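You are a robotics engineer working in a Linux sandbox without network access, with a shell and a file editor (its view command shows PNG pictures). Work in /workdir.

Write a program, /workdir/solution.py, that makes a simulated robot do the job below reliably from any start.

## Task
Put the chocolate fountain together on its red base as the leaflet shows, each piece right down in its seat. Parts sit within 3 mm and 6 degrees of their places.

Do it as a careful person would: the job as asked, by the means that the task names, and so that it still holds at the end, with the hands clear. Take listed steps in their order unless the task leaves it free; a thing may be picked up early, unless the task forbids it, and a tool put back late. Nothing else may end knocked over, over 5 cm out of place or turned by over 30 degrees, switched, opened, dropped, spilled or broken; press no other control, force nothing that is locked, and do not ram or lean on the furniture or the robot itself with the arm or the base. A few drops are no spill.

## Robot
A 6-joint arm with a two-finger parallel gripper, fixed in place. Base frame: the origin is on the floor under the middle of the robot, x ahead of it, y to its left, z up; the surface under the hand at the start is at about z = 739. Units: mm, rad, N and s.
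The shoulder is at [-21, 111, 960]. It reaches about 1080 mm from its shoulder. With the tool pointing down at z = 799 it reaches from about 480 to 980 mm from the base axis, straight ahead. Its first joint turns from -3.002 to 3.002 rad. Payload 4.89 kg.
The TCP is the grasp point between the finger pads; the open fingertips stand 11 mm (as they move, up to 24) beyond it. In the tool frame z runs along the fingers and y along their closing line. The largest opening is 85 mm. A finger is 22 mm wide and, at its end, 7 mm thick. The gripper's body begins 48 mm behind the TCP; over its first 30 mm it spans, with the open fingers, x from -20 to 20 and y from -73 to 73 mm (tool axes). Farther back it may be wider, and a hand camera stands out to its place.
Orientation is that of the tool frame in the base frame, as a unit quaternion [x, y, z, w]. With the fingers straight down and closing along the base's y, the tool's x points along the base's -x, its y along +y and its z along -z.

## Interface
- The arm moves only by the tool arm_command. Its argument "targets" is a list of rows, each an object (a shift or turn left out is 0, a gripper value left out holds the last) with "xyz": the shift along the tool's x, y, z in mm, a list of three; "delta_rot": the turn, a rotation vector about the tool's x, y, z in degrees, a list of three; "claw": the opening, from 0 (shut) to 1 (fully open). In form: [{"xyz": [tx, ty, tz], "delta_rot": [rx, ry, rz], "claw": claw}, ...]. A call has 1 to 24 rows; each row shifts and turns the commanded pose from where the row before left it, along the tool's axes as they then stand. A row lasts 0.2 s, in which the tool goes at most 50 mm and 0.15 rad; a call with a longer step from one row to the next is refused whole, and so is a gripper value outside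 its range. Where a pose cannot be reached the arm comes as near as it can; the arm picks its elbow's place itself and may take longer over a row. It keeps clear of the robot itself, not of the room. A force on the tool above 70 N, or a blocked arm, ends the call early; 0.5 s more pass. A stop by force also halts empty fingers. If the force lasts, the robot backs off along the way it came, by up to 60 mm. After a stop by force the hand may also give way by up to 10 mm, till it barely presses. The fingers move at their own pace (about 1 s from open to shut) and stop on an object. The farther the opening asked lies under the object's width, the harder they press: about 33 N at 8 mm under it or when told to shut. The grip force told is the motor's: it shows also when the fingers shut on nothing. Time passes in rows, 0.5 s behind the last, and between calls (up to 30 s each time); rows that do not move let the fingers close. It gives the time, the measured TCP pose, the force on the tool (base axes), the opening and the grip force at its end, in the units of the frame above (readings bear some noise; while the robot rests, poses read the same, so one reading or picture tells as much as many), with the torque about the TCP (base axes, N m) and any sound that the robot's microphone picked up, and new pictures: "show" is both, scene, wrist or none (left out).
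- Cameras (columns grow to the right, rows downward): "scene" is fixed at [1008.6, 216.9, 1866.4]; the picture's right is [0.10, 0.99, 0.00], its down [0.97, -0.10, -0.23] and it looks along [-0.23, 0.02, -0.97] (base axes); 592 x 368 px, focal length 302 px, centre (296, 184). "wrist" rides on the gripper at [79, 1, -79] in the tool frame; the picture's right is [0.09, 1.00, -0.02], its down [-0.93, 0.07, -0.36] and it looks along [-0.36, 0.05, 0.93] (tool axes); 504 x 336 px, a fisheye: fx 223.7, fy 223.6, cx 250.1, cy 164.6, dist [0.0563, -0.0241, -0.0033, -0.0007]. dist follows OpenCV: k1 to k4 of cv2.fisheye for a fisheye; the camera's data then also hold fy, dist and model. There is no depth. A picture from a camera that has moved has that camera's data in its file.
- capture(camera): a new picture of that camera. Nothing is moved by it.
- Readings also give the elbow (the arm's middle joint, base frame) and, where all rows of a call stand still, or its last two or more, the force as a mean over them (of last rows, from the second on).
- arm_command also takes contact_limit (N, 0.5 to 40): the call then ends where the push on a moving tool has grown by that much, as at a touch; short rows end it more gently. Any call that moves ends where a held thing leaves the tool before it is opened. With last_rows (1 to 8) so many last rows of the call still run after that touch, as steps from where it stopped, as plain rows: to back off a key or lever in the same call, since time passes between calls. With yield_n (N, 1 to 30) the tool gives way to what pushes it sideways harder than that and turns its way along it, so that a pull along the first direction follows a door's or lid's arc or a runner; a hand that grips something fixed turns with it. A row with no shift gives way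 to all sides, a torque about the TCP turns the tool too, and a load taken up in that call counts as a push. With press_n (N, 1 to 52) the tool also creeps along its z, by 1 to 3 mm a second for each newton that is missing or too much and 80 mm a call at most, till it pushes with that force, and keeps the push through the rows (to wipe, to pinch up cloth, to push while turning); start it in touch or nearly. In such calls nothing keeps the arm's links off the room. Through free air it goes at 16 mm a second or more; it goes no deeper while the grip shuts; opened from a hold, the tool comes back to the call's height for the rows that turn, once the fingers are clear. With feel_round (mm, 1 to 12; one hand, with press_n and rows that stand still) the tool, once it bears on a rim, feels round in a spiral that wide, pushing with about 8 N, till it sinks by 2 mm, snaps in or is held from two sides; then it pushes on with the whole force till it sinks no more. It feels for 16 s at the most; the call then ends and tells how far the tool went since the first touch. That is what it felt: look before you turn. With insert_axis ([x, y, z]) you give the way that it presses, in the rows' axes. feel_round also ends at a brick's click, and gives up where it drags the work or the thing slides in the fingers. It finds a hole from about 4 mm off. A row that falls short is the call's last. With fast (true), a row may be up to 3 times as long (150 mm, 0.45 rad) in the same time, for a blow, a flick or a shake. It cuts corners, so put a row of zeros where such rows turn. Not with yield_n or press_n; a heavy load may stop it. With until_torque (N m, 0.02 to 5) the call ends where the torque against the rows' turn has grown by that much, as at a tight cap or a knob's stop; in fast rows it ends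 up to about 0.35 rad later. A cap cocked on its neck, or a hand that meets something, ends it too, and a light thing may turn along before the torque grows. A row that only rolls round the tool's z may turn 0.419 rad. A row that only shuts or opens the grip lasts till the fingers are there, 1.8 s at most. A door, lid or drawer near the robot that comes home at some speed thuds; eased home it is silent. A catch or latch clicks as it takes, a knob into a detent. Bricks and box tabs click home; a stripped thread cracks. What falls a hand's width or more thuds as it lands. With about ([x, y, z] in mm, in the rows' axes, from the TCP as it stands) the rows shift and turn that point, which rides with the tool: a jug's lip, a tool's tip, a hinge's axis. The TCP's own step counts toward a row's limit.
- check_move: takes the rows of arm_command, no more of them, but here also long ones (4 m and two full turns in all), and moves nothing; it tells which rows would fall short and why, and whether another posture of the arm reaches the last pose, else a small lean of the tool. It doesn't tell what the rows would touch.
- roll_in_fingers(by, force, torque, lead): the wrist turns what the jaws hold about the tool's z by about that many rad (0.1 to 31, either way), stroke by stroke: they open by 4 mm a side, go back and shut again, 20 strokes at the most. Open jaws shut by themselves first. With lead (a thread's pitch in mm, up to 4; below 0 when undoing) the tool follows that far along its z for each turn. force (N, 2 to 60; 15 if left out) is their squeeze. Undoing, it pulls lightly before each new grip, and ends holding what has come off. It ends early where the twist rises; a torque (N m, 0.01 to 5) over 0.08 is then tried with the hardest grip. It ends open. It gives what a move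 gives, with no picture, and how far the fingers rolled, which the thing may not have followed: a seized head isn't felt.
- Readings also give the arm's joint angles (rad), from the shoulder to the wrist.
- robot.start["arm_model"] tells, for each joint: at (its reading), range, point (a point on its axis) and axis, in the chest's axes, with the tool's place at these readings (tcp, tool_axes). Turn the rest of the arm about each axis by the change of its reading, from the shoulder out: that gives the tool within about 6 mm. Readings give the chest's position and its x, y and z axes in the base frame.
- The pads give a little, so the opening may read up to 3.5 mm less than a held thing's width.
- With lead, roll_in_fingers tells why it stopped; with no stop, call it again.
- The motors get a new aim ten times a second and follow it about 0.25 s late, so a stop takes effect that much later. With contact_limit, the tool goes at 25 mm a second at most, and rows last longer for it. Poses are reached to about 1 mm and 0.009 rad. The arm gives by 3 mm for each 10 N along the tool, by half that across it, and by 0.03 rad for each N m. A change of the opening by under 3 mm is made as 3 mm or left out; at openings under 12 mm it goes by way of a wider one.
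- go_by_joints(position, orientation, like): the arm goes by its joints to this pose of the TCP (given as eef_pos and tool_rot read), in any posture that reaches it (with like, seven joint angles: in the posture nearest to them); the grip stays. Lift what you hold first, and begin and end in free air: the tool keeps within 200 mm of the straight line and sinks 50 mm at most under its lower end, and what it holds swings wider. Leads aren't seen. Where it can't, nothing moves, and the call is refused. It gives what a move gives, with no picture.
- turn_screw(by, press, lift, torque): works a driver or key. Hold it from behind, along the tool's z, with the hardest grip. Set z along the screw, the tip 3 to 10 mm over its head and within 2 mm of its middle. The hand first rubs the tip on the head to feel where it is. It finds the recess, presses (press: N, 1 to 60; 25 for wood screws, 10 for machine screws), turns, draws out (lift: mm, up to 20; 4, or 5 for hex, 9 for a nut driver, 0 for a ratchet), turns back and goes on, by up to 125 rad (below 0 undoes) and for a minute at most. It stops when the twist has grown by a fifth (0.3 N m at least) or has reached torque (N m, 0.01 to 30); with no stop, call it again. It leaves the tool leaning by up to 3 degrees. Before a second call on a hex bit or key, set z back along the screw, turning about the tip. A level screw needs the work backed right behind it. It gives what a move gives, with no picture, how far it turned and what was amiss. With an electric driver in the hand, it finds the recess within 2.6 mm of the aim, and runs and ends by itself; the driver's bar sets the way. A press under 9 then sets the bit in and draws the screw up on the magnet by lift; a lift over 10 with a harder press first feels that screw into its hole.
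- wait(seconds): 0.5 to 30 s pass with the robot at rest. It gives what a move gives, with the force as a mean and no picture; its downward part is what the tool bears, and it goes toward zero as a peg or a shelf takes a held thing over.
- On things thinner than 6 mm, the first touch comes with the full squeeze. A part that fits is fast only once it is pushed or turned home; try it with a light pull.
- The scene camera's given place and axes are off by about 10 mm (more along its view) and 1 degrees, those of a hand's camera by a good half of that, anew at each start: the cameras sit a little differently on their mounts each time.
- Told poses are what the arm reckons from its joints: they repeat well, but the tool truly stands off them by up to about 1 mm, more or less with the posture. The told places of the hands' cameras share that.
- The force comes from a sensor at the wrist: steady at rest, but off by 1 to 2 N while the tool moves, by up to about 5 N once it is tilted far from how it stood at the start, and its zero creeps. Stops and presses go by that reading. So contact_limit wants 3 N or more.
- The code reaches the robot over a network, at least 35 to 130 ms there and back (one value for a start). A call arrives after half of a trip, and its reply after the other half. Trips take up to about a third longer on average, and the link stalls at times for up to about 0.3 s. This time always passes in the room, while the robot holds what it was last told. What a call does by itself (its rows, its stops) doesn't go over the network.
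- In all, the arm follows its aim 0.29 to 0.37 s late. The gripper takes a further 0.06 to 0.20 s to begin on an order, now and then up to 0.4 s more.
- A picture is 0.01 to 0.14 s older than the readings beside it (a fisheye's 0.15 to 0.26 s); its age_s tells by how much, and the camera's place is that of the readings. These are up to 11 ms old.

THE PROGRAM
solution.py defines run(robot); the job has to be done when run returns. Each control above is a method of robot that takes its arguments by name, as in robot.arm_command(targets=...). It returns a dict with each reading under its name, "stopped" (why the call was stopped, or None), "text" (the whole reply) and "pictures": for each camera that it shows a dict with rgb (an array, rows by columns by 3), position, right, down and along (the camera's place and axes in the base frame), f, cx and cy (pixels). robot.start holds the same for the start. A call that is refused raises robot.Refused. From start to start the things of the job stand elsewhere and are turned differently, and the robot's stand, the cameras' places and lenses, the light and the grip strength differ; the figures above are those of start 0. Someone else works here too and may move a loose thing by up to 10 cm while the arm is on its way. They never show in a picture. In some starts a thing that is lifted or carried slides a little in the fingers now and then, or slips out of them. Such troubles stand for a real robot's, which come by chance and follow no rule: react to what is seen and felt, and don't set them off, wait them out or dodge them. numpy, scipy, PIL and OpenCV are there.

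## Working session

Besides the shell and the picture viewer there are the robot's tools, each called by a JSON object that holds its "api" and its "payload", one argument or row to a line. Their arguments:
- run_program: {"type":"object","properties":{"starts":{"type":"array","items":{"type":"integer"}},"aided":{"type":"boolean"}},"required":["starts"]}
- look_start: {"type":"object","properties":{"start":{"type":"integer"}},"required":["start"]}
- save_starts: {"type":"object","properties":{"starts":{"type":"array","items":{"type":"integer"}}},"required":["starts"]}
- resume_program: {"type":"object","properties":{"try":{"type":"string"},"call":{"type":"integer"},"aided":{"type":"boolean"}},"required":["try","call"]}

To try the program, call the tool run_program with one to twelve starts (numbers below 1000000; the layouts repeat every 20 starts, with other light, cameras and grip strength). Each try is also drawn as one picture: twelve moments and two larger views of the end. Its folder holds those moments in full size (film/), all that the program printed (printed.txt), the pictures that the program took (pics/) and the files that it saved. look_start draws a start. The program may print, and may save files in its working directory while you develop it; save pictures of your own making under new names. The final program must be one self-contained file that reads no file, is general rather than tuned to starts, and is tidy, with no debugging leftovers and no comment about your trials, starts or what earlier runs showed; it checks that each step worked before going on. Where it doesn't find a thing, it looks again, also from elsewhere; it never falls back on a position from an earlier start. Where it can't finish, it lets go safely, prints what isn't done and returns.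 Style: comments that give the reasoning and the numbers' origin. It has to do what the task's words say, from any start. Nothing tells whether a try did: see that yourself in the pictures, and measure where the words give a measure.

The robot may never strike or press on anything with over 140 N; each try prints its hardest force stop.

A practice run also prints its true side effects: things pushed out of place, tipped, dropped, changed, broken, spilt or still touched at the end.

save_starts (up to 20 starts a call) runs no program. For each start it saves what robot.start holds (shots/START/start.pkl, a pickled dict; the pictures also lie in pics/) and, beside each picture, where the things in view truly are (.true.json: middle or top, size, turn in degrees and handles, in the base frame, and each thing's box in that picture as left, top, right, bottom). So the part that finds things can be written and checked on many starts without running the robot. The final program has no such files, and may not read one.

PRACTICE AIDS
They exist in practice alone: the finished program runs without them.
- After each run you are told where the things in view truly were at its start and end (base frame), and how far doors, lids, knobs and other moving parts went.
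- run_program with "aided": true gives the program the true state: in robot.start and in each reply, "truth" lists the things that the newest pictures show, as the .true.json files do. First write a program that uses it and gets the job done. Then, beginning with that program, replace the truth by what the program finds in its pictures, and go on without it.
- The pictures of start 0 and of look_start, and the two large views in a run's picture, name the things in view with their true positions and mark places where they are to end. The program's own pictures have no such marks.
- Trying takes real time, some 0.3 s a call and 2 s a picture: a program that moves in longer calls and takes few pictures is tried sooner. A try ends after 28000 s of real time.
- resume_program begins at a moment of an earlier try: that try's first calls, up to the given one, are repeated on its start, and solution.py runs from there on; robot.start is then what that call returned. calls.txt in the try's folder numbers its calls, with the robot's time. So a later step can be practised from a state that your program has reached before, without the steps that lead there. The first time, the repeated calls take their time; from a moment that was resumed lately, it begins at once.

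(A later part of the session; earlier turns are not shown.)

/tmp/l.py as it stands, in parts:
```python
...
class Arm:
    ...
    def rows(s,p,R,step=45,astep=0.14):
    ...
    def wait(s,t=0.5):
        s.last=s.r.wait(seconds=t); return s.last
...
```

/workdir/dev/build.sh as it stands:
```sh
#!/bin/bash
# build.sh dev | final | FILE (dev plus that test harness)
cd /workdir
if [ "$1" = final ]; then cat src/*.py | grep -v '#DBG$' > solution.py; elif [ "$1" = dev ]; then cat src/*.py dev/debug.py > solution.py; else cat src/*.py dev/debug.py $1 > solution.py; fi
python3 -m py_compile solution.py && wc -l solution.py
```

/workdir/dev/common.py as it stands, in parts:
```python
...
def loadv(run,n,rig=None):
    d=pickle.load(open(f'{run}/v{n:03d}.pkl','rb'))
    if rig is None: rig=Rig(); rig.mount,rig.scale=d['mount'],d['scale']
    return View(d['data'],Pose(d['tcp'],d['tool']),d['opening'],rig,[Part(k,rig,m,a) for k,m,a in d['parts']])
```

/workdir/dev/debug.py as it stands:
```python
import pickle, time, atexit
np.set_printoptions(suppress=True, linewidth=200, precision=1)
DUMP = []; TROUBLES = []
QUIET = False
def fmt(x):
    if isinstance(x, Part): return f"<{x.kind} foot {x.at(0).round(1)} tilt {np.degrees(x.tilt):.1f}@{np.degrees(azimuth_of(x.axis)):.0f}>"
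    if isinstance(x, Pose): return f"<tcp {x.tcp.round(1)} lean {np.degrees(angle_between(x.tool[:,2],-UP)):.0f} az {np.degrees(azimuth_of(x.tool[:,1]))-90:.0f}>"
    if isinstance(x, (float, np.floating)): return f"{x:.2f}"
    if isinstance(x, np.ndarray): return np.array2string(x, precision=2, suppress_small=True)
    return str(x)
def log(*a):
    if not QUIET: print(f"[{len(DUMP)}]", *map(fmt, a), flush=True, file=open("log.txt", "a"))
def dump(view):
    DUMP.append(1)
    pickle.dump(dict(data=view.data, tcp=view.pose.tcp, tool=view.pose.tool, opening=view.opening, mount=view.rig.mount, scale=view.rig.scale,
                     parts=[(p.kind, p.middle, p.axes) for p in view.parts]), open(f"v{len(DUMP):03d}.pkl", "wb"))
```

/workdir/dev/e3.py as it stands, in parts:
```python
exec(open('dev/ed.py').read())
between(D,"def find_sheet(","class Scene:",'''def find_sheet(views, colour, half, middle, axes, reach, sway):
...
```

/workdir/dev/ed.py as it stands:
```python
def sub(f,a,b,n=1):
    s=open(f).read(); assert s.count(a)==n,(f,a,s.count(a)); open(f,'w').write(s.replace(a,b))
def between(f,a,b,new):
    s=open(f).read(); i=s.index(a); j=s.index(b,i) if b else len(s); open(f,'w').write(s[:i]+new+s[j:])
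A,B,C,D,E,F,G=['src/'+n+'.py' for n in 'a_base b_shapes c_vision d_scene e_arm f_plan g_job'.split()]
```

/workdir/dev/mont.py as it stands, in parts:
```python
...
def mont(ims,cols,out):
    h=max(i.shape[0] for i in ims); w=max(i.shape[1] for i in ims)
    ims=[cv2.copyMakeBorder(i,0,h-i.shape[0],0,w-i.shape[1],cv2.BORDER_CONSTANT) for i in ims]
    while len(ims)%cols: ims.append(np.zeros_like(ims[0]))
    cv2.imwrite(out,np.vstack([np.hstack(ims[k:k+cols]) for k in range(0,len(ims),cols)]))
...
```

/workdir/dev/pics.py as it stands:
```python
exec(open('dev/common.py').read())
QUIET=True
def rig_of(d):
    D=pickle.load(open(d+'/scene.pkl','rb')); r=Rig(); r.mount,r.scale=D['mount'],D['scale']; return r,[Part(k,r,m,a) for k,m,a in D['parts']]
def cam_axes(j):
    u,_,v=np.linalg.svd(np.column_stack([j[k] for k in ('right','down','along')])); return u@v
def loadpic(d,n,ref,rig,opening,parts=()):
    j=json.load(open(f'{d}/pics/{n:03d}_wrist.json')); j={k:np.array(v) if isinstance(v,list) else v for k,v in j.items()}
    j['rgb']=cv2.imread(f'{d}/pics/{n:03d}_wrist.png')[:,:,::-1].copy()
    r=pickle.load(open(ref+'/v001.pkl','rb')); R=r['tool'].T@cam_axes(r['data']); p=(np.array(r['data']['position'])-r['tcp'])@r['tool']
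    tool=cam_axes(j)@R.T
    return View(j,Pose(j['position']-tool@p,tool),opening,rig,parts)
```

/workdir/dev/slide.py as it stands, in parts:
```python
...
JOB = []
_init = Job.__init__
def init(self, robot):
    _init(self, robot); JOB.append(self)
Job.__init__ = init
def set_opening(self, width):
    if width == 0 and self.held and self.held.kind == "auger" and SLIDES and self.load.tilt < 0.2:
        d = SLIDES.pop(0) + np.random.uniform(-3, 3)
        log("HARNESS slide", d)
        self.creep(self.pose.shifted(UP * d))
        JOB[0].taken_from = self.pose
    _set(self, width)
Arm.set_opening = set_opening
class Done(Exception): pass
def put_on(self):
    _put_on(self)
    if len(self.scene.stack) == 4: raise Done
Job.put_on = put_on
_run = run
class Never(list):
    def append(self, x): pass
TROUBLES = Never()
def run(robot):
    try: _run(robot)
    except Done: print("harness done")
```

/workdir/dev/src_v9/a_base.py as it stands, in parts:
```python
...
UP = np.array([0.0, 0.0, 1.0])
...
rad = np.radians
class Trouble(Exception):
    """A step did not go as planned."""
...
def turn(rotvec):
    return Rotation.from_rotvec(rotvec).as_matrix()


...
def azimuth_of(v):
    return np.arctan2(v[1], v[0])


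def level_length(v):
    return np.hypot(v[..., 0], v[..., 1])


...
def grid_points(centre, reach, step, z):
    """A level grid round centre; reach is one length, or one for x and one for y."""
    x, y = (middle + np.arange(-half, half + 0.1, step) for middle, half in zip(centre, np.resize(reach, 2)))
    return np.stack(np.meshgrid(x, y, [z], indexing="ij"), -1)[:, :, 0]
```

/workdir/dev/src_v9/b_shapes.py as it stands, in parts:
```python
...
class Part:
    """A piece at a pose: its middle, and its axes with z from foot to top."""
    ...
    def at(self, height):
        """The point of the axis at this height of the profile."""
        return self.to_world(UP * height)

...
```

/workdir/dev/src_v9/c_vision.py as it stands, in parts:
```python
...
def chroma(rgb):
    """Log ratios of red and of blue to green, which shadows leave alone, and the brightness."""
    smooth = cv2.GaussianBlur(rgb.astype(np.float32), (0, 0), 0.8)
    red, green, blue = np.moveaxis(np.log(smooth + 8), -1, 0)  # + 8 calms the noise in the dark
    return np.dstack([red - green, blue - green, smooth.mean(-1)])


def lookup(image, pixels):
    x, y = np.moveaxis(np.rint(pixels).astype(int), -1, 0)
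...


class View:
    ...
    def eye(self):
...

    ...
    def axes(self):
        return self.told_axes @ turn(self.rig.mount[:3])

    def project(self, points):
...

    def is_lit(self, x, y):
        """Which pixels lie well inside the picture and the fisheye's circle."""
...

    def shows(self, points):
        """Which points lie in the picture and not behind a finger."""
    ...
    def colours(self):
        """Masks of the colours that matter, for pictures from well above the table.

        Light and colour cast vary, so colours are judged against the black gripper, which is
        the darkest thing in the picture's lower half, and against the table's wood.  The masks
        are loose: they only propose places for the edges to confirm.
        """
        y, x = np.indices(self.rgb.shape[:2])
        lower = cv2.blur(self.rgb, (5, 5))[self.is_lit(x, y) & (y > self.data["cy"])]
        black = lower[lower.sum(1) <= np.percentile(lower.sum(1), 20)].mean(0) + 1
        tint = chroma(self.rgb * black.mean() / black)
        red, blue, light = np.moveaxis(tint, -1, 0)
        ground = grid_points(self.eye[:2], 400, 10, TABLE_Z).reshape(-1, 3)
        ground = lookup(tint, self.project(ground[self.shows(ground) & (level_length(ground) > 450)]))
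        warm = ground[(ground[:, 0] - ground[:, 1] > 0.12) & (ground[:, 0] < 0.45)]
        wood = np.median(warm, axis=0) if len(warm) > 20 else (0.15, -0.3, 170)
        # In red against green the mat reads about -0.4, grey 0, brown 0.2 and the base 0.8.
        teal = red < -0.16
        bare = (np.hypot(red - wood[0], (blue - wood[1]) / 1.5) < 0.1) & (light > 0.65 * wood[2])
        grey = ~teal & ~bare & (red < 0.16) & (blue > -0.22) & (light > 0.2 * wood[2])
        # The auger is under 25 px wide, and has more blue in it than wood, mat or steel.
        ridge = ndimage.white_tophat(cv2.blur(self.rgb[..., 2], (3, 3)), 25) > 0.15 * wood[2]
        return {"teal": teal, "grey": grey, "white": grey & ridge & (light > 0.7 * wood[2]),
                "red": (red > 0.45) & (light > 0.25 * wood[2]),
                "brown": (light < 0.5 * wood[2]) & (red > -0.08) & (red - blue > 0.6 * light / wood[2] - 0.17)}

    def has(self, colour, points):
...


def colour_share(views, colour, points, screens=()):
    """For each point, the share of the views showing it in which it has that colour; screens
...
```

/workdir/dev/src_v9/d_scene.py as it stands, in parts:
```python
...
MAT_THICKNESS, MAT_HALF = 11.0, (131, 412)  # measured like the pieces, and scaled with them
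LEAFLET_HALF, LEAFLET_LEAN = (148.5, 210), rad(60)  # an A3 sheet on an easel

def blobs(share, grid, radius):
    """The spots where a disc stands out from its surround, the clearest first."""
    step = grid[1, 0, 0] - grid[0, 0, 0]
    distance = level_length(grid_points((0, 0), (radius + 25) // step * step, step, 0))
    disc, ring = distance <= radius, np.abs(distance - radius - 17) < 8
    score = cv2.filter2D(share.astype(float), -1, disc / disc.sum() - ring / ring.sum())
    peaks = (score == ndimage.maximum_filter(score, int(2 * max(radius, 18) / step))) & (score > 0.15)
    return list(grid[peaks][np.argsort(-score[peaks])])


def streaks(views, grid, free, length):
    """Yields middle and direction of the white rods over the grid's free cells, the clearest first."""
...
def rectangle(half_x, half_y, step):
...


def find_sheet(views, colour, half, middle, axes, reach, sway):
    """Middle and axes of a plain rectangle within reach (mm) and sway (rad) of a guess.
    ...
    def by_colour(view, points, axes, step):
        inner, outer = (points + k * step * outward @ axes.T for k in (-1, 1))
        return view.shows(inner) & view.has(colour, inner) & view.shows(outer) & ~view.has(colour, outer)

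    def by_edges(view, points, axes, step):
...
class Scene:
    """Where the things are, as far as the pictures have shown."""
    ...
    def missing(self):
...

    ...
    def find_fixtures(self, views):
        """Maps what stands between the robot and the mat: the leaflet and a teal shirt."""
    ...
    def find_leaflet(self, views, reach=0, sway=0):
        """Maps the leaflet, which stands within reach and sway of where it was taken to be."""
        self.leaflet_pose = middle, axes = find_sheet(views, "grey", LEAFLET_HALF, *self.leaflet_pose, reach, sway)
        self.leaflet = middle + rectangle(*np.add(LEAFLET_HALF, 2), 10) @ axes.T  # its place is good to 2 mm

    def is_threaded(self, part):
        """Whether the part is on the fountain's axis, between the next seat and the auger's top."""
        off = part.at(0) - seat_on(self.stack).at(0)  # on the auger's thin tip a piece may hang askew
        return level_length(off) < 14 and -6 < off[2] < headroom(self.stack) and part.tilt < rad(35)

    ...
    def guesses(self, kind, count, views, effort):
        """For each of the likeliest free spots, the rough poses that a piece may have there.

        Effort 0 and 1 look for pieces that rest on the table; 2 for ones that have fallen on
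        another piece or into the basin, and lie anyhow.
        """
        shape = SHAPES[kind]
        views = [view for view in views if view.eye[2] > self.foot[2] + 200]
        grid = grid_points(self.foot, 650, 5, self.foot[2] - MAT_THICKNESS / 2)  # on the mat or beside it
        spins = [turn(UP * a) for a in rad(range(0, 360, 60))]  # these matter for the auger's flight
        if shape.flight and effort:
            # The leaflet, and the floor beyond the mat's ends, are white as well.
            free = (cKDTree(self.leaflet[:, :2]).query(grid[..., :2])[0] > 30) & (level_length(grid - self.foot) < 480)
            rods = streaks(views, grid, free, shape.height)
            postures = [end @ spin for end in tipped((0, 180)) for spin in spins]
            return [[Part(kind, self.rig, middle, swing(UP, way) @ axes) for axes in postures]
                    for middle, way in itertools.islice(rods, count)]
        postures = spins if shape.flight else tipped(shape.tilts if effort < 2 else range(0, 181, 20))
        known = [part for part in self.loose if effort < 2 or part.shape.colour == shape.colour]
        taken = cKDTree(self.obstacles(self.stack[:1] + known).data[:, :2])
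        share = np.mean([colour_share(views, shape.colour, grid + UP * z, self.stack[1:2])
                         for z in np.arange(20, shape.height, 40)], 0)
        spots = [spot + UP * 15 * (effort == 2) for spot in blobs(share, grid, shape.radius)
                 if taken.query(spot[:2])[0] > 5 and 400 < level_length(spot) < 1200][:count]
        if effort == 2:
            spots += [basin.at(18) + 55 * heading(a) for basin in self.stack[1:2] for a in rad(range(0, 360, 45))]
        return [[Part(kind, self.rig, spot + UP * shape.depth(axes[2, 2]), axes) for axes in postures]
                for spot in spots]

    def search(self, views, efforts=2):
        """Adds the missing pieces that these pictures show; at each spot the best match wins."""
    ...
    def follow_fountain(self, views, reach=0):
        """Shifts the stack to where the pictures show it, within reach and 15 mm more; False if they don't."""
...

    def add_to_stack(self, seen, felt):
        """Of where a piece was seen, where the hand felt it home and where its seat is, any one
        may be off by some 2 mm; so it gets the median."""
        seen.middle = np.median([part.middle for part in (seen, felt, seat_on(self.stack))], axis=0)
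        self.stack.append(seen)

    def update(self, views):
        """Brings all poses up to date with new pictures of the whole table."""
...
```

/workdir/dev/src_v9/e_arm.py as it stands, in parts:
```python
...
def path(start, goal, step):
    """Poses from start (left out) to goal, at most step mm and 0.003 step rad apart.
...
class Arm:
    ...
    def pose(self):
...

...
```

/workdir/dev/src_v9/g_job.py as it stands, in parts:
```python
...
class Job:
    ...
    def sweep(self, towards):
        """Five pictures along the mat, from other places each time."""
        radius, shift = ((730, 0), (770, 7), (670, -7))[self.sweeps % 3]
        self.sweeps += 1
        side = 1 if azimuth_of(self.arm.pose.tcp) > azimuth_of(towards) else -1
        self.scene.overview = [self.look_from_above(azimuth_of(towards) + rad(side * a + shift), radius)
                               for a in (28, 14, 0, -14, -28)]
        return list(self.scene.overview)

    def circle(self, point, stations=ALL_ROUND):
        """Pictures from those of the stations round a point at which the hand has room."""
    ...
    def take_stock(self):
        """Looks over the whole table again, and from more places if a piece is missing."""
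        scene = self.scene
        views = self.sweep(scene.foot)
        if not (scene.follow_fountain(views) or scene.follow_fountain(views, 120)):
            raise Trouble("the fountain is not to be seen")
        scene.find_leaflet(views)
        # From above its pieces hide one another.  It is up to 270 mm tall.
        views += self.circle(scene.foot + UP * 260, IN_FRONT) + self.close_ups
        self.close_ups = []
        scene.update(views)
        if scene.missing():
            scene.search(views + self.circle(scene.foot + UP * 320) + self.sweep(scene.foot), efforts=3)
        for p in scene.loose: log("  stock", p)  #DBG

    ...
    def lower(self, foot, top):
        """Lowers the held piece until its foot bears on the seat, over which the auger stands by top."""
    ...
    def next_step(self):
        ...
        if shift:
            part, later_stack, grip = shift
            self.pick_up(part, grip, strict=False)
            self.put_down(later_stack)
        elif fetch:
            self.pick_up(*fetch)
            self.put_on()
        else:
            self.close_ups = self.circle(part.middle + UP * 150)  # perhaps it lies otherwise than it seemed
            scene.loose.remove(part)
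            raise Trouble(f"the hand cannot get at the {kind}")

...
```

View /workdir/dev/a.png

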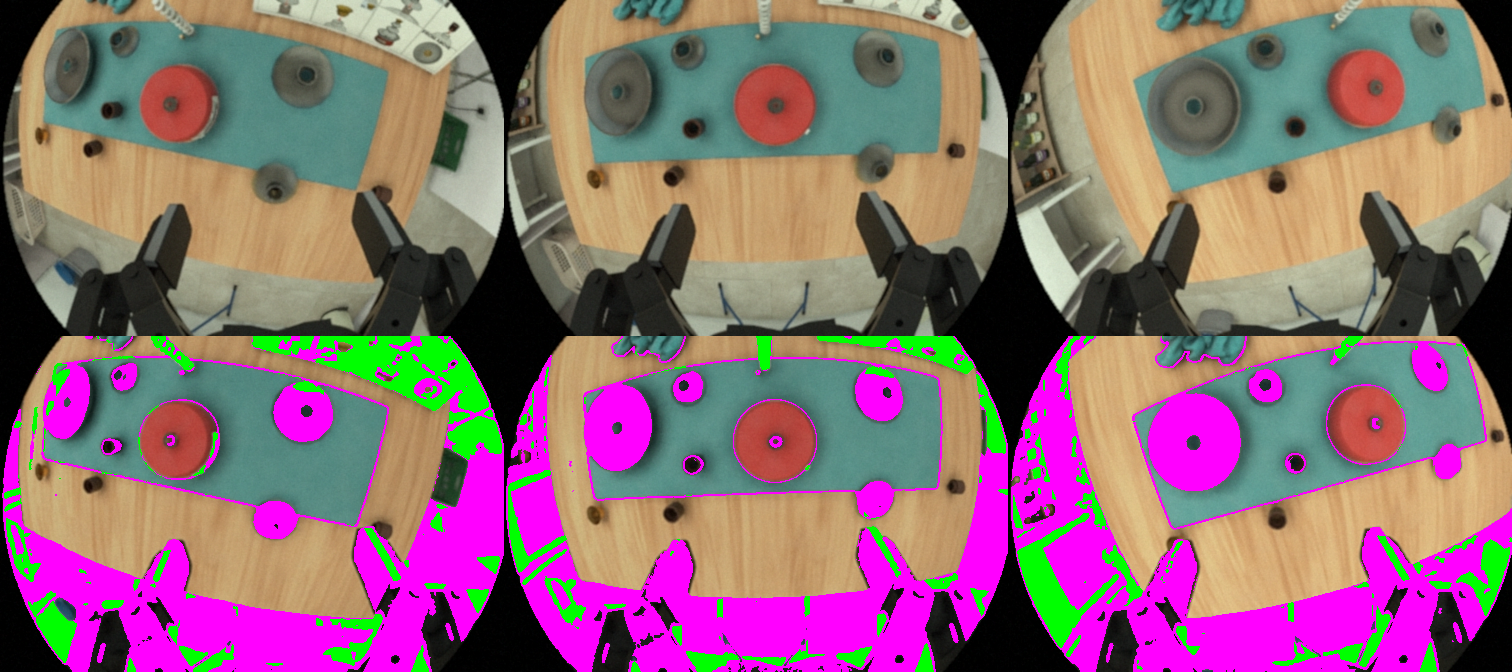

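```bash
cd /workdir && cat > /tmp/a4.py <<'EOF'
exec(open('dev/pics.py').read())
T={0:(446,471,89),1:(427,467,86),2:(545,403,75),3:(537,174,76),4:(453,242,76),5:(535,227,79),6:(476,385,90),7:(386,409,89),8:(402,396,84),9:(268,559,101),10:(359,473,98),11:(579,232,77),12:(252,635,102),13:(457,319,81),14:(408,249,81),15:(437,324,96),16:(392,370,90),17:(435,542,98),18:(267,558,102),19:(380,472,92)}
seen=set(); rows=[]
for d in sorted(glob.glob('runs/0*'))[::-1]:
    s=int(d.split('start')[1])
    if s in seen or not os.path.exists(d+'/v005.pkl') or not os.path.exists(d+'/scene.pkl'): continue
    seen.add(s); rig,P=rig_of(d); V=[loadv(d,k,rig) for k in range(1,6)]; v=V[0]
    a=np.array(v.data['along'])@v.pose.tool; x,y,yaw=T[s%20]
    ax=turn(UP*rad(yaw-90)); mid=np.array([x,y,P[0].at(0)[2]+118])+ax@(21.5,1,0); pts=mid+rectangle(*LEAFLET_HALF,20)@(ax@turn((0,LEAFLET_LEAN,0))).T
    rows.append((np.mean([w.shows(pts).mean() for w in V]),s,np.degrees(np.arctan2(-a[0],a[2])),v.data['f'],v.data['cy'],level_length(P[0].middle)))
print(len(rows))
for r in sorted(rows)[:12]+sorted(rows)[-3:]: print(' '.join(f'{x:.2f}' for x in r))
R=np.array(rows); print(R.min(0),R.max(0),np.median(R,0))
EOF
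python3 /tmp/a4.py
```

```text
103
0.17 45084.00 28.68 226.00 162.20 682.47
0.21 36734.00 29.86 228.20 170.80 651.54
0.26 84.00 23.20 242.90 171.50 682.23
0.27 24.00 24.99 239.30 167.10 682.11
0.27 10.00 26.64 241.50 157.90 702.18
0.28 70.00 28.84 225.10 164.10 702.92
0.29 74.00 23.26 225.90 172.20 650.77
0.31 31629.00 28.08 237.20 167.80 721.86
0.31 64.00 23.41 219.90 161.20 681.67
0.32 104.00 27.92 222.70 168.80 681.42
0.32 16334.00 23.32 223.10 165.70 651.18
0.33 94.00 20.42 243.10 178.10 649.77
0.67 33671.00 23.27 240.10 174.90 871.28
0.68 95.00 22.24 220.80 171.50 828.77
0.69 8166.00 23.12 210.40 170.00 825.32
[  0.17  10.    20.42 209.1  157.9  649.77] [    0.69 45084.      30.58   250.3    178.1    871.64] [  0.47  93.    25.26 226.3  168.5  758.63]
```

```bash
cd /workdir && cat > /tmp/e5.py <<'EOF'
exec(open('dev/ed.py').read())
sub(D,'''        return view.shows(inner) & view.has(colour, inner) & view.shows(outer) & ~view.has(colour, outer)
''','''        return view.shows(inner) * np.where(view.has(colour, inner), view.shows(outer) & ~view.has(colour, outer), -1)
''')
EOF
python3 /tmp/e5.py; cat > dev/t_leaf2.py <<'EOF'
exec(open('dev/pics.py').read())
from multiprocessing import Pool
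T={0:(446,471,89),1:(427,467,86),2:(545,403,75),3:(537,174,76),4:(453,242,76),5:(535,227,79),6:(476,385,90),7:(386,409,89),8:(402,396,84),9:(268,559,101),10:(359,473,98),11:(579,232,77),12:(252,635,102),13:(457,319,81),14:(408,249,81),15:(437,324,96),16:(392,370,90),17:(435,542,98),18:(267,558,102),19:(380,472,92)}
def one(job):
    d,ref,ns=job; sc=Scene(); sc.rig,P=rig_of(ref); sc.stack=P[:1]
    V=[loadv(d,k,sc.rig) if d==ref else loadpic(d,k,ref,sc.rig,85) for k in ns]
    x,y,a=T[int(d.split('start')[1])%20]
    try: sc.find_fixtures(V); tr=''
    except Trouble as e: tr='TROUBLE'
    m,ax=sc.leaflet_pose; off=(m-(x,y,0))@turn(UP*rad(a-90))-(21.5,1,0)
    pts=m+rectangle(*LEAFLET_HALF,20)@ax.T; seen=[v.shows(pts) for v in V]
    share=sum((s&v.has('grey',pts)).sum() for s,v in zip(seen,V))/max(np.sum(seen),1)
    return level_length(off),f"{d} {ns[0]} r{level_length(V[0].pose.tcp):.0f} off {off[0]:.0f} {off[1]:.0f} yaw {np.degrees(azimuth_of(ax[:,1]))-a:.1f} vis {np.mean(seen):.2f} share {share:.2f} cs {colour_share(V,'grey',pts).mean():.2f} {tr}",share
seen=set(); jobs=[]
for d in sorted(glob.glob('runs/0*'))[::-1]:
    s=int(d.split('start')[1])
    if s in seen or not os.path.exists(d+'/v005.pkl') or not os.path.exists(d+'/scene.pkl'): continue
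    seen.add(s); jobs.append((d,d,range(1,6)))
d='runs/034_start45084'; N=sorted(int(os.path.basename(f)[:3]) for f in glob.glob(d+'/pics/*_wrist.png'))
jobs+=[(d,'runs/035_start45084',N[i:i+5]) for i in (1,11,50,68,102)]
if __name__=='__main__':
    with Pool(2) as p: R=p.map(one,jobs)
    print(len(R),np.percentile([r[0] for r in R],(50,90,95)))
    for r in sorted(R)[::-1][:10]: print(r[1])
    print('low share'); 
    for r in sorted(R,key=lambda r:r[2])[:6]: print(r[1])
    print('45084')
    for r in R[-5:]: print(r[1])
EOF
time python3 dev/t_leaf2.py
```

```text
108 [1.07 2.12 2.68]
runs/017_start37 1 r729 off 150 131 yaw -6.3 vis 0.30 share 0.45 cs 0.26 
runs/014_start10 1 r730 off -0 5 yaw -0.1 vis 0.27 share 0.93 cs 0.53 
runs/024_start94 1 r730 off -4 -0 yaw -0.7 vis 0.32 share 0.94 cs 0.51 
runs/023_start93 1 r730 off -1 3 yaw 0.1 vis 0.43 share 0.90 cs 0.65 
runs/022_start76 1 r729 off -2 2 yaw 0.0 vis 0.37 share 0.95 cs 0.60 
runs/035_start45084 1 r730 off 2 -2 yaw -0.2 vis 0.18 share 0.87 cs 0.34 
runs/014_start13 1 r730 off -2 2 yaw 0.3 vis 0.49 share 0.94 cs 0.72 
runs/034_start45084 251 r671 off 2 -1 yaw -0.3 vis 0.24 share 0.93 cs 0.48 
runs/029_start16334 1 r730 off -2 -1 yaw -0.8 vis 0.32 share 0.95 cs 0.50 
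runs/031_start30608 1 r729 off -1 2 yaw -0.2 vis 0.47 share 0.96 cs 0.69 
low share
runs/017_start37 1 r729 off 150 131 yaw -6.3 vis 0.30 share 0.45 cs 0.26 
runs/016_start24 1 r730 off 1 -0 yaw -0.2 vis 0.27 share 0.83 cs 0.44 
runs/030_start21439 1 r730 off 1 -0 yaw -0.3 vis 0.34 share 0.84 cs 0.58 
runs/020_start55 1 r729 off -1 0 yaw -0.4 vis 0.54 share 0.86 cs 0.66 
runs/035_start45084 1 r730 off 2 -2 yaw -0.2 vis 0.18 share 0.87 cs 0.34 
runs/022_start78 1 r730 off 1 -0 yaw 0.1 vis 0.47 share 0.87 cs 0.72 
45084
runs/034_start45084 5 r729 off -0 -0 yaw -0.5 vis 0.17 share 0.96 cs 0.37 
runs/034_start45084 41 r770 off 1 -0 yaw -0.4 vis 0.15 share 0.93 cs 0.30 
runs/034_start45084 188 r731 off -0 -0 yaw -0.3 vis 0.18 share 0.96 cs 0.38 
runs/034_start45084 251 r671 off 2 -1 yaw -0.3 vis 0.24 share 0.93 cs 0.48 
runs/034_start45084 362 r730 off 1 -1 yaw 0.0 vis 0.18 share 0.93 cs 0.37 
real	5m52.736s
user	11m14.639s
sys	0m1.777s
```

```bash
cd /workdir && cat > /tmp/a5.py <<'EOF'
exec(open('dev/pics.py').read())
d='runs/017_start37'; sc=Scene(); sc.rig,P=rig_of(d); sc.stack=P[:1]; V=[loadv(d,k,sc.rig) for k in range(1,6)]
half=np.multiply(MAT_HALF,sc.rig.scale); mat,ma=find_sheet(V,"teal",half,sc.foot,np.eye(3),(200,400),rad(24)); print(mat,np.degrees(azimuth_of(ma[:,1])))
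sc.find_fixtures(V); m,ax=sc.leaflet_pose
def border(h):
    b=rectangle(*h,8); return b[(np.abs(b[:,:2])>np.array(h)-0.1).any(1)]
a,b=[],[]
for v in V[:4]:
    im=v.data['rgb'][:,:,::-1].copy(); k=im.copy(); k[v.colours['grey']]=(255,0,255)
    for pts in (m+border(LEAFLET_HALF)@ax.T, mat+border(half)@ma.T):
        for q in v.project(pts[v.shows(pts)]): cv2.circle(k,tuple(q.round().astype(int)),1,(0,255,0),-1)
    a.append(im); b.append(k)
mont(a+b,4,'dev/a.png')
EOF
python3 /tmp/a5.py
```

```text
[743.48 213.95 757.72] 95.60000000000001
```

View /workdir/dev/a.png

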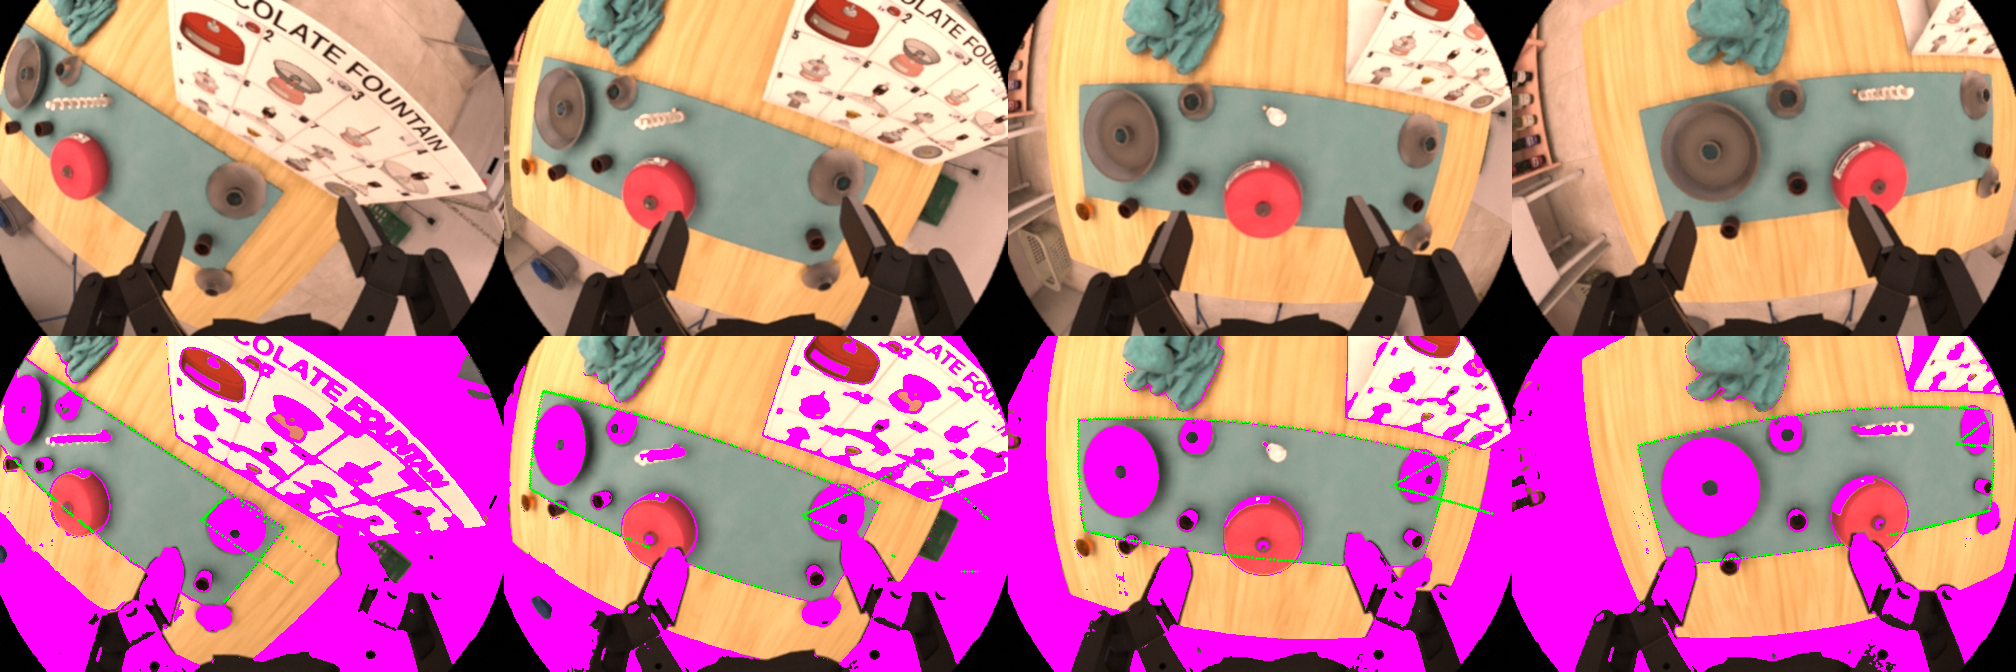

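```bash
cd /workdir && cat > /tmp/a6.py <<'EOF'
__name__='x'
exec(open('dev/t_leaf2.py').read())
rows=[]
for d,ref,ns in jobs[:-5]:
    rig,P=rig_of(d); s=int(d.split('start')[1]); x,y,yaw=T[s%20]; v=loadv(d,2,rig)
    ax=turn(UP*rad(yaw-90)); mid=np.array([x,y,P[0].at(0)[2]+118])+ax@(21.5,1,0); pts=mid+rectangle(140,200,6)@(ax@turn((0,LEAFLET_LEAN,0))).T; pts=pts[v.shows(pts)]
    yy,xx=np.indices(v.rgb.shape[:2]); lower=cv2.blur(v.rgb,(5,5))[v.is_lit(xx,yy)&(yy>v.data['cy'])]; black=lower[lower.sum(1)<=np.percentile(lower.sum(1),20)].mean(0)+1
    tint=chroma(v.rgb*black.mean()/black)
    c=lookup(v.rgb,v.project(pts)); k=c.sum(1)>np.median(c.sum(1)); paper=np.median(c[k],0); pt=np.median(lookup(tint,v.project(pts))[k],0)
    g=grid_points(P[0].at(0),300,10,P[0].at(0)[2]).reshape(-1,3); g=g[v.shows(g)]; t=lookup(tint,v.project(g)); c=lookup(v.rgb,v.project(g))
    w=(t[:,0]-t[:,1]>0.15)&(t[:,0]<0.45); m=(t[:,0]<-0.25)
    rows.append(np.r_[s,paper,pt[:2],v.has('grey',pts)[k].mean(),np.median(c[w],0),np.median(t[w],0)[:2],np.median(c[m],0),np.median(t[m],0)[:1],pt[2]/np.median(t[w],0)[2],np.median(t[m],0)[2]/np.median(t[w],0)[2]])
R=np.array(rows); print('s paperRGB r b share woodRGB r b matRGB r paper/wood mat/wood')
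print(R.min(0)); print(R.max(0))
for col in (6,4,5): print(R[np.argsort(R[:,col])[:4]])
print(R[np.argsort(-R[:,9])[:3]])
EOF
python3 /tmp/a6.py
```

```text
s paperRGB r b share woodRGB r b matRGB r paper/wood mat/wood
[ 10.   161.   148.5  145.    -0.27  -0.     0.   159.   112.    54.    -0.05  -0.62  57.    86.   100.    -0.58   0.93   0.55]
[45084.     255.     255.     255.       0.08     0.16     1.     255.     254.     177.       0.32    -0.02   142.     187.     211.      -0.27     1.56     0.92]
[[   37.     255.     247.     214.      -0.27     0.05     0.     255.     196.     118.5     -0.05    -0.29   142.     158.     144.      -0.39     1.31     0.83]
 [39811.     255.     228.     224.      -0.12     0.09     1.     212.     168.     101.      -0.01    -0.36   111.     143.     154.      -0.46     1.51     0.9 ]
 [   92.     225.     197.     189.      -0.14     0.16     1.     188.     150.      79.      -0.05    -0.4     96.     122.     133.      -0.47     1.53     0.92]
 [37757.     227.     205.     192.      -0.03     0.04     1.     239.     169.     122.       0.2     -0.21   102.     128.     135.      -0.34     1.19     0.72]]
[[   37.     255.     247.     214.      -0.27     0.05     0.     255.     196.     118.5     -0.05    -0.29   142.     158.     144.      -0.39     1.31     0.83]
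 [   92.     225.     197.     189.      -0.14     0.16     1.     188.     150.      79.      -0.05    -0.4     96.     122.     133.      -0.47     1.53     0.92]
 [39811.     255.     228.     224.      -0.12     0.09     1.     212.     168.     101.      -0.01    -0.36   111.     143.     154.      -0.46     1.51     0.9 ]
 [31629.     161.     148.5    148.      -0.11     0.1      1.     159.     112.      75.       0.14    -0.26    57.      86.     100.      -0.55     1.35     0.75]]
[[   35.     213.     216.     187.      -0.04    -0.       1.     248.     178.     127.       0.28    -0.18   100.     147.     145.      -0.38     1.12     0.73]
 [   46.     195.     217.     193.      -0.01     0.       1.     175.     166.     119.       0.13    -0.2     79.     131.     123.      -0.38     1.31     0.72]
 [30608.     163.     170.     165.       0.01     0.01     1.     186.     176.     118.       0.1     -0.34    71.     110.     110.      -0.35     1.02     0.6 ]
 [   86.     229.     230.     220.      -0.05     0.01     1.     202.     163.     139.       0.16    -0.1     98.     137.     148.      -0.36     1.35     0.77]]
[[15313.     235.     242.     235.      -0.       0.05     1.     254.     220.     177.       0.16    -0.13    91.     141.     141.5     -0.38     1.1      0.58]
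 [20418.     235.     249.     238.      -0.02     0.04     1.     242.     241.     167.       0.04    -0.26   106.     160.     160.      -0.35     1.11     0.66]
 [  110.     192.     201.5    187.      -0.05     0.05     1.     235.     200.     161.       0.14    -0.08    89.     141.     138.      -0.43     0.98     0.63]]
```

```bash
cd /workdir && for d in runs/03[0-5]*; do [ -f $d/log.txt ] && python3 - $d <<'EOF'
import sys,re,numpy as np
L=open(sys.argv[1]+'/log.txt').read().splitlines()
for i,l in enumerate(L):
    if 'does not lie' in l or 'no longer' in l:
        pick=[x for x in L[:i] if 'pick <' in x][-1]; kind=re.search(r'<(.*?) foot',pick).group(1); p=np.array(re.search(r'foot \[(.*?)\]',pick).group(1).split(),float)
        st=[np.array(re.search(r'foot \[(.*?)\]',x).group(1).split(),float) for x in L[i:i+60] if 'stock <'+kind in x]
        print(sys.argv[1][5:],l[:60],'shift',min([np.linalg.norm((s-p)[:2]) for s in st],default=-1).__round__(0))
EOF
done; grep -h "fountain ba" runs/0[23]*/log.txt | python3 -c "
import sys,re,numpy as np
for l in sys.stdin:
    m=re.search(r'(base|basin) ([\d.]+) \[(.*?)\]',l); s=np.array(m.group(3).split(),float)
    if np.linalg.norm(s)>4 and float(m.group(2))>0.5: print(l.strip())
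" | head; cat dev/inject.py
```

```text
031_start27545 [93] TROUBLE the column piece does not lie as it was seen be shift 50.0
031_start31629 [52] TROUBLE the large tier does not lie as it was seen befo shift 63.0
032_start36734 [94] TROUBLE the column piece does not lie as it was seen be shift 92.0
032_start38782 [94] TROUBLE the column piece does not lie as it was seen be shift 76.0
032_start39811 [75] TROUBLE the column piece does not lie as it was seen be shift 63.0
032_start40832 [94] TROUBLE the column piece does not lie as it was seen be shift 92.0
033_start19397 [134] TROUBLE the medium tier does not lie as it was seen be shift 69.0
035_start42032 [54] TROUBLE the large tier does not lie as it was seen befo shift 95.0
035_start45084 [37] TROUBLE the column piece does not lie as it was seen be shift 47.0
[30]   fountain base 0.53 [5.07 2.46 0.  ]
[64]   fountain basin 0.52 [19.65  1.37  0.  ]

# dev only: let each piece fall once, at a random point of its carry
_follow, _bring = Arm.follow, Job.bring_over
INJ = dict(left=None, done=set(), rng=None)
def follow(self, poses, **limits):
    if INJ['left'] is not None and self.held:
        n = INJ['left']
        if n < len(poses):
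            INJ['left'] = None
            _follow(self, poses[:n])
            log("INJECT", self.load)
            self.reading = self.robot.arm_command(targets=[{"claw": (self.opening + 5) / 85}])
            self.reading = self.robot.wait(seconds=1.0)
            self.set_opening(0)
            return _follow(self, poses[n:], **limits)
        INJ['left'] -= len(poses)
    return _follow(self, poses, **limits)
def bring(self):
    if INJ['rng'] is None: INJ['rng'] = np.random.default_rng(int(abs(self.scene.rig.mount[3]) * 1e6))
    k = len(self.scene.stack)
    if k not in INJ['done'] and k > 1:
        INJ['done'].add(k); INJ['left'] = int(INJ['rng'].uniform(0, 50))
    try: _bring(self)
    finally: INJ['left'] = None
Arm.follow, Job.bring_over = follow, bring
```

```bash
cd /workdir && cat > /tmp/e6.py <<'EOF'
exec(open('dev/ed.py').read())
sub(C,'''        teal = red < -0.16
''','''        teal = (red < -0.16) & (light < 1.1 * wood[2])  # paper lacks red too, where warm light clips it
''')
sub(D,'''        self.leaflet_pose = middle, axes = find_sheet(views, "grey", LEAFLET_HALF, *self.leaflet_pose, reach, sway)
        self.leaflet = middle + rectangle(*np.add(LEAFLET_HALF, 2), 10) @ axes.T  # its place is good to 2 mm
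''','''        middle, axes = find_sheet(views, "grey", LEAFLET_HALF, *self.leaflet_pose, reach, sway)
        sheet = middle + rectangle(*np.add(LEAFLET_HALF, 2), 10) @ axes.T  # its place is good to 2 mm
        paper = np.concatenate([view.has("grey", sheet[view.shows(sheet)]) for view in views])
        if paper.sum() <= 0.6 * len(paper):  # coloured print covers up to a fifth of it
            raise Trouble("the leaflet is not to be seen")
        self.leaflet, self.leaflet_pose = sheet, (middle, axes)
''')
sub(D,'''            rods = streaks(views, grid, free, shape.height)
''','''            rods = streaks(views, grid, free & is_in_reach(grid), shape.height)
''')
sub(D,'''> 5 and 400 < level_length(spot) < 1200][:count]''','''> 5 and is_in_reach(spot)][:count]''')
sub(D,'''def blobs(share''','''def is_in_reach(points):
    """Which places on the table the hand can get to if it leans."""
    return (400 < level_length(points)) & (level_length(points) < 1200)


def blobs(share''')
sub(D,'''    def add_to_stack(self''','''    def find_fountain(self, views):
        """Like follow_fountain, for pictures of the whole table; someone may have moved it by 100 mm."""
        if len(self.stack) == 1:  # the basin may have come to lie on the base, and hide most of it
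            self.update(views)
        return self.follow_fountain(views) or self.follow_fountain(views, 120)

    def add_to_stack(self''')
sub(G,'''        if not (scene.follow_fountain(views) or scene.follow_fountain(views, 120)):
            raise Trouble("the fountain is not to be seen")
        scene.find_leaflet(views)
''','''        if not scene.find_fountain(views):
            raise Trouble("the fountain is not to be seen")
''')
sub(G,'''            self.close_ups = self.circle(part.middle + UP * 150)  # perhaps it lies otherwise than it seemed
            scene.loose.remove(part)
''','''            # Perhaps it lies otherwise than it seemed, or the leaflet has been moved.
            scene.find_leaflet(scene.overview)
            self.close_ups = self.circle(part.middle + UP * 150)
            scene.loose.remove(part)
''')
sub(G,'''        radius, shift = ((730, 0), (770, 7), (670, -7))[self.sweeps % 3]
        self.sweeps += 1
''','''        farther, shift = ((0, 0), (40, 7), (-60, -7))[self.sweeps % 3]
        self.sweeps += 1
        radius = min(level_length(towards), 730) + farther  # from beyond it the mat's near side is out of view
''')
EOF
python3 /tmp/e6.py; dev/build.sh dev; cat > /tmp/a7.py <<'EOF'
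exec(open('dev/pics.py').read())
def log(*a): print(*map(fmt,a))
d,ref='runs/034_start42032','runs/035_start42032'
N=sorted(int(os.path.basename(f)[:3]) for f in glob.glob(d+'/pics/*_wrist.png')); i0=N.index(97)
for k in range(3):
    sc=Scene(); sc.rig,P=rig_of(ref); sc.stack=P[:1]; sc.loose=[p for p in P[1:] if p.kind!='basin']
    sc.find_fixtures([loadv(ref,j,sc.rig) for j in range(1,6)])
    V=[loadpic(d,n,ref,sc.rig,60,sc.parts) for n in N[i0+5*k:i0+5*k+5]]
    print(sc.find_fountain(V),fmt(sc.stack[0]),[(fmt(p),sc.is_threaded(p)) for p in sc.loose if p.kind=='basin'])
d='runs/017_start37'; sc=Scene(); sc.rig,P=rig_of(d); sc.stack=P[:1]; sc.find_fixtures([loadv(d,k,sc.rig) for k in range(1,6)]); print(sc.leaflet.mean(0))
EOF
python3 /tmp/a7.py
```

```text
1659 solution.py
cand <basin foot [ 938.3 -235.   759.3] tilt 4.1@-148> 0.14 0
cand <basin foot [1077.8  265.8  764.6] tilt 2.3@26> 0.22 0
cand <basin foot [1012.   490.9  764.5] tilt 5.4@-16> 0.21 0
cand <basin foot [638.7 428.5 828.1] tilt 7.9@-158> 0.64 0
  fountain base 0.61 [8.69 2.62 0.  ] 0.35
True <base foot [644.7 430.8 759.8] tilt 0.4@-9> [('<basin foot [638.7 428.5 828.1] tilt 7.9@-158>', np.True_)]
   there? <column piece foot [635.  823.4 757. ] tilt 1.7@-120> 0.47 2 [ 0.3  -4.09  3.02]
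   there? <medium tier foot [654.8 655.3 759.1] tilt 0.8@63> 0.29 2 [-0.69 -1.53  0.2 ]
cand <basin foot [668.6 582.7 743.5] tilt 5.3@6> 0.09 0
cand <basin foot [ 849.4 -226.8  761.1] tilt 4.7@-45> 0.15 0
cand <basin foot [106.3 462.6 751.8] tilt 6.1@172> 0.11 0
cand <basin foot [638.4 428.5 828.7] tilt 7.6@-153> 0.58 0
cand <medium tier foot [ 871.3 -221.2  789.4] tilt 123.0@110> 0.20 0
cand <medium tier foot [654.2 654.3 760.4] tilt 0.8@74> 0.42 0
cand <medium tier foot [143.  394.3 788.4] tilt 132.0@148> 0.25 0
cand <medium tier foot [ 871.3 -221.2  789.4] tilt 123.0@110> 0.20 1
cand <medium tier foot [654.5 654.7 759.6] tilt 0.6@59> 0.66 1
cand <medium tier foot [143.  394.3 788.4] tilt 132.0@148> 0.25 1
cand <medium tier foot [324.1 982.3 785.7] tilt 131.4@-87> 0.12 1
cand <medium tier foot [1052.7  213.4  786.1] tilt 129.6@149> 0.24 1
cand <medium tier foot [705. 514. 801.] tilt 131.0@112> 0.21 1
cand <medium tier foot [989.  589.7 788.8] tilt 138.4@-158> 0.31 1
  fountain base 0.56 [9.  3.2 0. ] 0.42
True <base foot [636.1 428.1 759.8] tilt 0.4@-9> [('<basin foot [638.4 428.5 828.7] tilt 7.6@-153>', np.True_)]
cand <basin foot [ 984.7 -212.4  751.6] tilt 7.6@-27> 0.04 0
cand <basin foot [509.  969.6 742.7] tilt 6.9@69> 0.14 0
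cand <basin foot [1040.4  376.1  757.5] tilt 6.3@31> 0.18 0
cand <basin foot [638.7 428.5 828.5] tilt 7.9@-158> 0.58 0
  fountain base 0.58 [8.91 3.01 0.  ] 0.31
True <base foot [645.  431.1 759.8] tilt 0.4@-9> [('<basin foot [638.7 428.5 828.5] tilt 7.9@-158>', np.True_)]
[456.06 546.9  875.33]
```

```bash
cd /workdir && cat > /tmp/e7.py <<'EOF'
exec(open('dev/ed.py').read())
sub(G,'''        scene.update(views)
        if scene.missing():
            scene.search(''','''        scene.follow_fountain(views)
        scene.update(views)
        if scene.missing():
            scene.search(''')
EOF
python3 /tmp/e7.py; python3 - <<'EOF'
exec(open('/workdir/dev/pics.py').read())
ref='runs/035_start42032'; sc=Scene(); sc.rig,P=rig_of(ref); sc.stack=P[:1]; sc.find_fixtures([loadv(ref,j,sc.rig) for j in range(1,6)])
open('dev/resume42032.py','w').write(f'''
_init = Job.__init__
def init(self, robot):
    if "wrist" not in (robot.start.get("pictures") or {{}}) or "eef_pos" not in robot.start:
        st = robot.wait(seconds=0.5); st["pictures"] = robot.capture(camera="wrist")["pictures"]; robot.start.update(st)
    _init(self, robot); sc = self.scene
    sc.rig.mount, sc.rig.scale = np.array({sc.rig.mount.tolist()}), {float(sc.rig.scale)}
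    P = [Part(k, sc.rig, m, np.array(a)) for k, m, a in {[(p.kind,p.middle.tolist(),p.axes.tolist()) for p in P if p.kind!='basin']}]
    sc.stack, sc.loose = P[:1], P[1:]
    sc.leaflet_pose = m, a = np.array({sc.leaflet_pose[0].tolist()}), np.array({sc.leaflet_pose[1].tolist()})
    sc.leaflet = m + rectangle(*np.add(LEAFLET_HALF, 2), 10) @ a.T
    sc.shirt = np.array({sc.shirt.round().tolist()})
    self.calibrated = True
Job.__init__ = init
class Done(Exception): pass
_put_on = Job.put_on
def put_on(self):
    _put_on(self)
    if len(self.scene.stack) == 4: raise Done
Job.put_on = put_on
_run = run
def run(robot):
    try: _run(robot)
    except Done: print("harness done")
''')
EOF
dev/build.sh dev/resume42032.py
```

```text
1684 solution.py
```

{"api": "resume_program", "payload": {
  "try": "034_start42032",
  "call": 75
}}

```text
start 42032: the program ran to its end; ended at 344 s after 144 calls; force stops 0; side effects: none; picture: runs/036_start42032/film.png
truly, at the start (base frame, mm): fountain motor base middle [636.0, 428.0, 803.0], turned 56.0 degrees; fountain basin middle [631.0, 37.0, 780.0], turned -142.0 degrees; fountain auger middle [509.0, 334.0, 847.0], turned -86.0 degrees; column piece middle [688.0, 258.0, 782.0], turned -73.0 degrees; large fountain tier middle [502.0, 576.0, 779.0], turned -163.0 degrees; column piece middle [633.0, 819.0, 782.0], turned 132.0 degrees; medium fountain tier middle [655.0, 655.0, 779.0], turned -11.0 degrees; column piece middle [749.0, 127.0, 782.0], turned 31.0 degrees; small fountain tier middle [616.0, 210.0, 779.0], turned -151.0 degrees; fountain crown middle [853.0, 50.0, 764.0], turned 21.0 degrees; teal t-shirt middle [394.0, 72.0, 781.0], its own corners (two of the hem, then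 the upper outer ends) [[365.0, 75.0, 781.0], [398.0, 38.0, 749.0], [402.0, 137.0, 749.0], [470.0, -23.0, 749.0]], the middle of its top edge [447.0, 63.0, 749.0], 18% lying open
truly, at the end (base frame, mm): fountain motor base middle [643.0, 431.0, 803.0], turned 65.0 degrees; fountain basin middle [644.0, 431.0, 839.0], turned -82.0 degrees; fountain auger middle [642.0, 430.0, 917.0], turned -74.0 degrees; column piece middle [688.0, 258.0, 782.0], turned -73.0 degrees; large fountain tier middle [502.0, 576.0, 779.0], turned -163.0 degrees; column piece middle [643.0, 430.0, 859.0], turned 126.0 degrees; medium fountain tier middle [655.0, 655.0, 779.0], turned -11.0 degrees; column piece middle [749.0, 127.0, 782.0], turned 31.0 degrees; small fountain tier middle [616.0, 210.0, 779.0], turned -151.0 degrees; fountain crown middle [853.0, 50.0, 764.0], turned 21.0 degrees; teal parts board middle [603.0, 374.0, 761.0], turned 103.0 degrees; teal t-shirt middle [394.0, 72.0, 781.0], its own corners (two of the hem, then the upper outer ends) [[365.0, 75.0, 781.0], [398.0, 38.0, 749.0], [402.0, 137.0, 749.0], [470.0, -23.0, 749.0]], the middle of its top edge [447.0, 63.0, 749.0], 18% lying open; chocolate fountain leaflet middle [251.0, 635.0, 881.0], turned 102.0 degrees
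harness done
```

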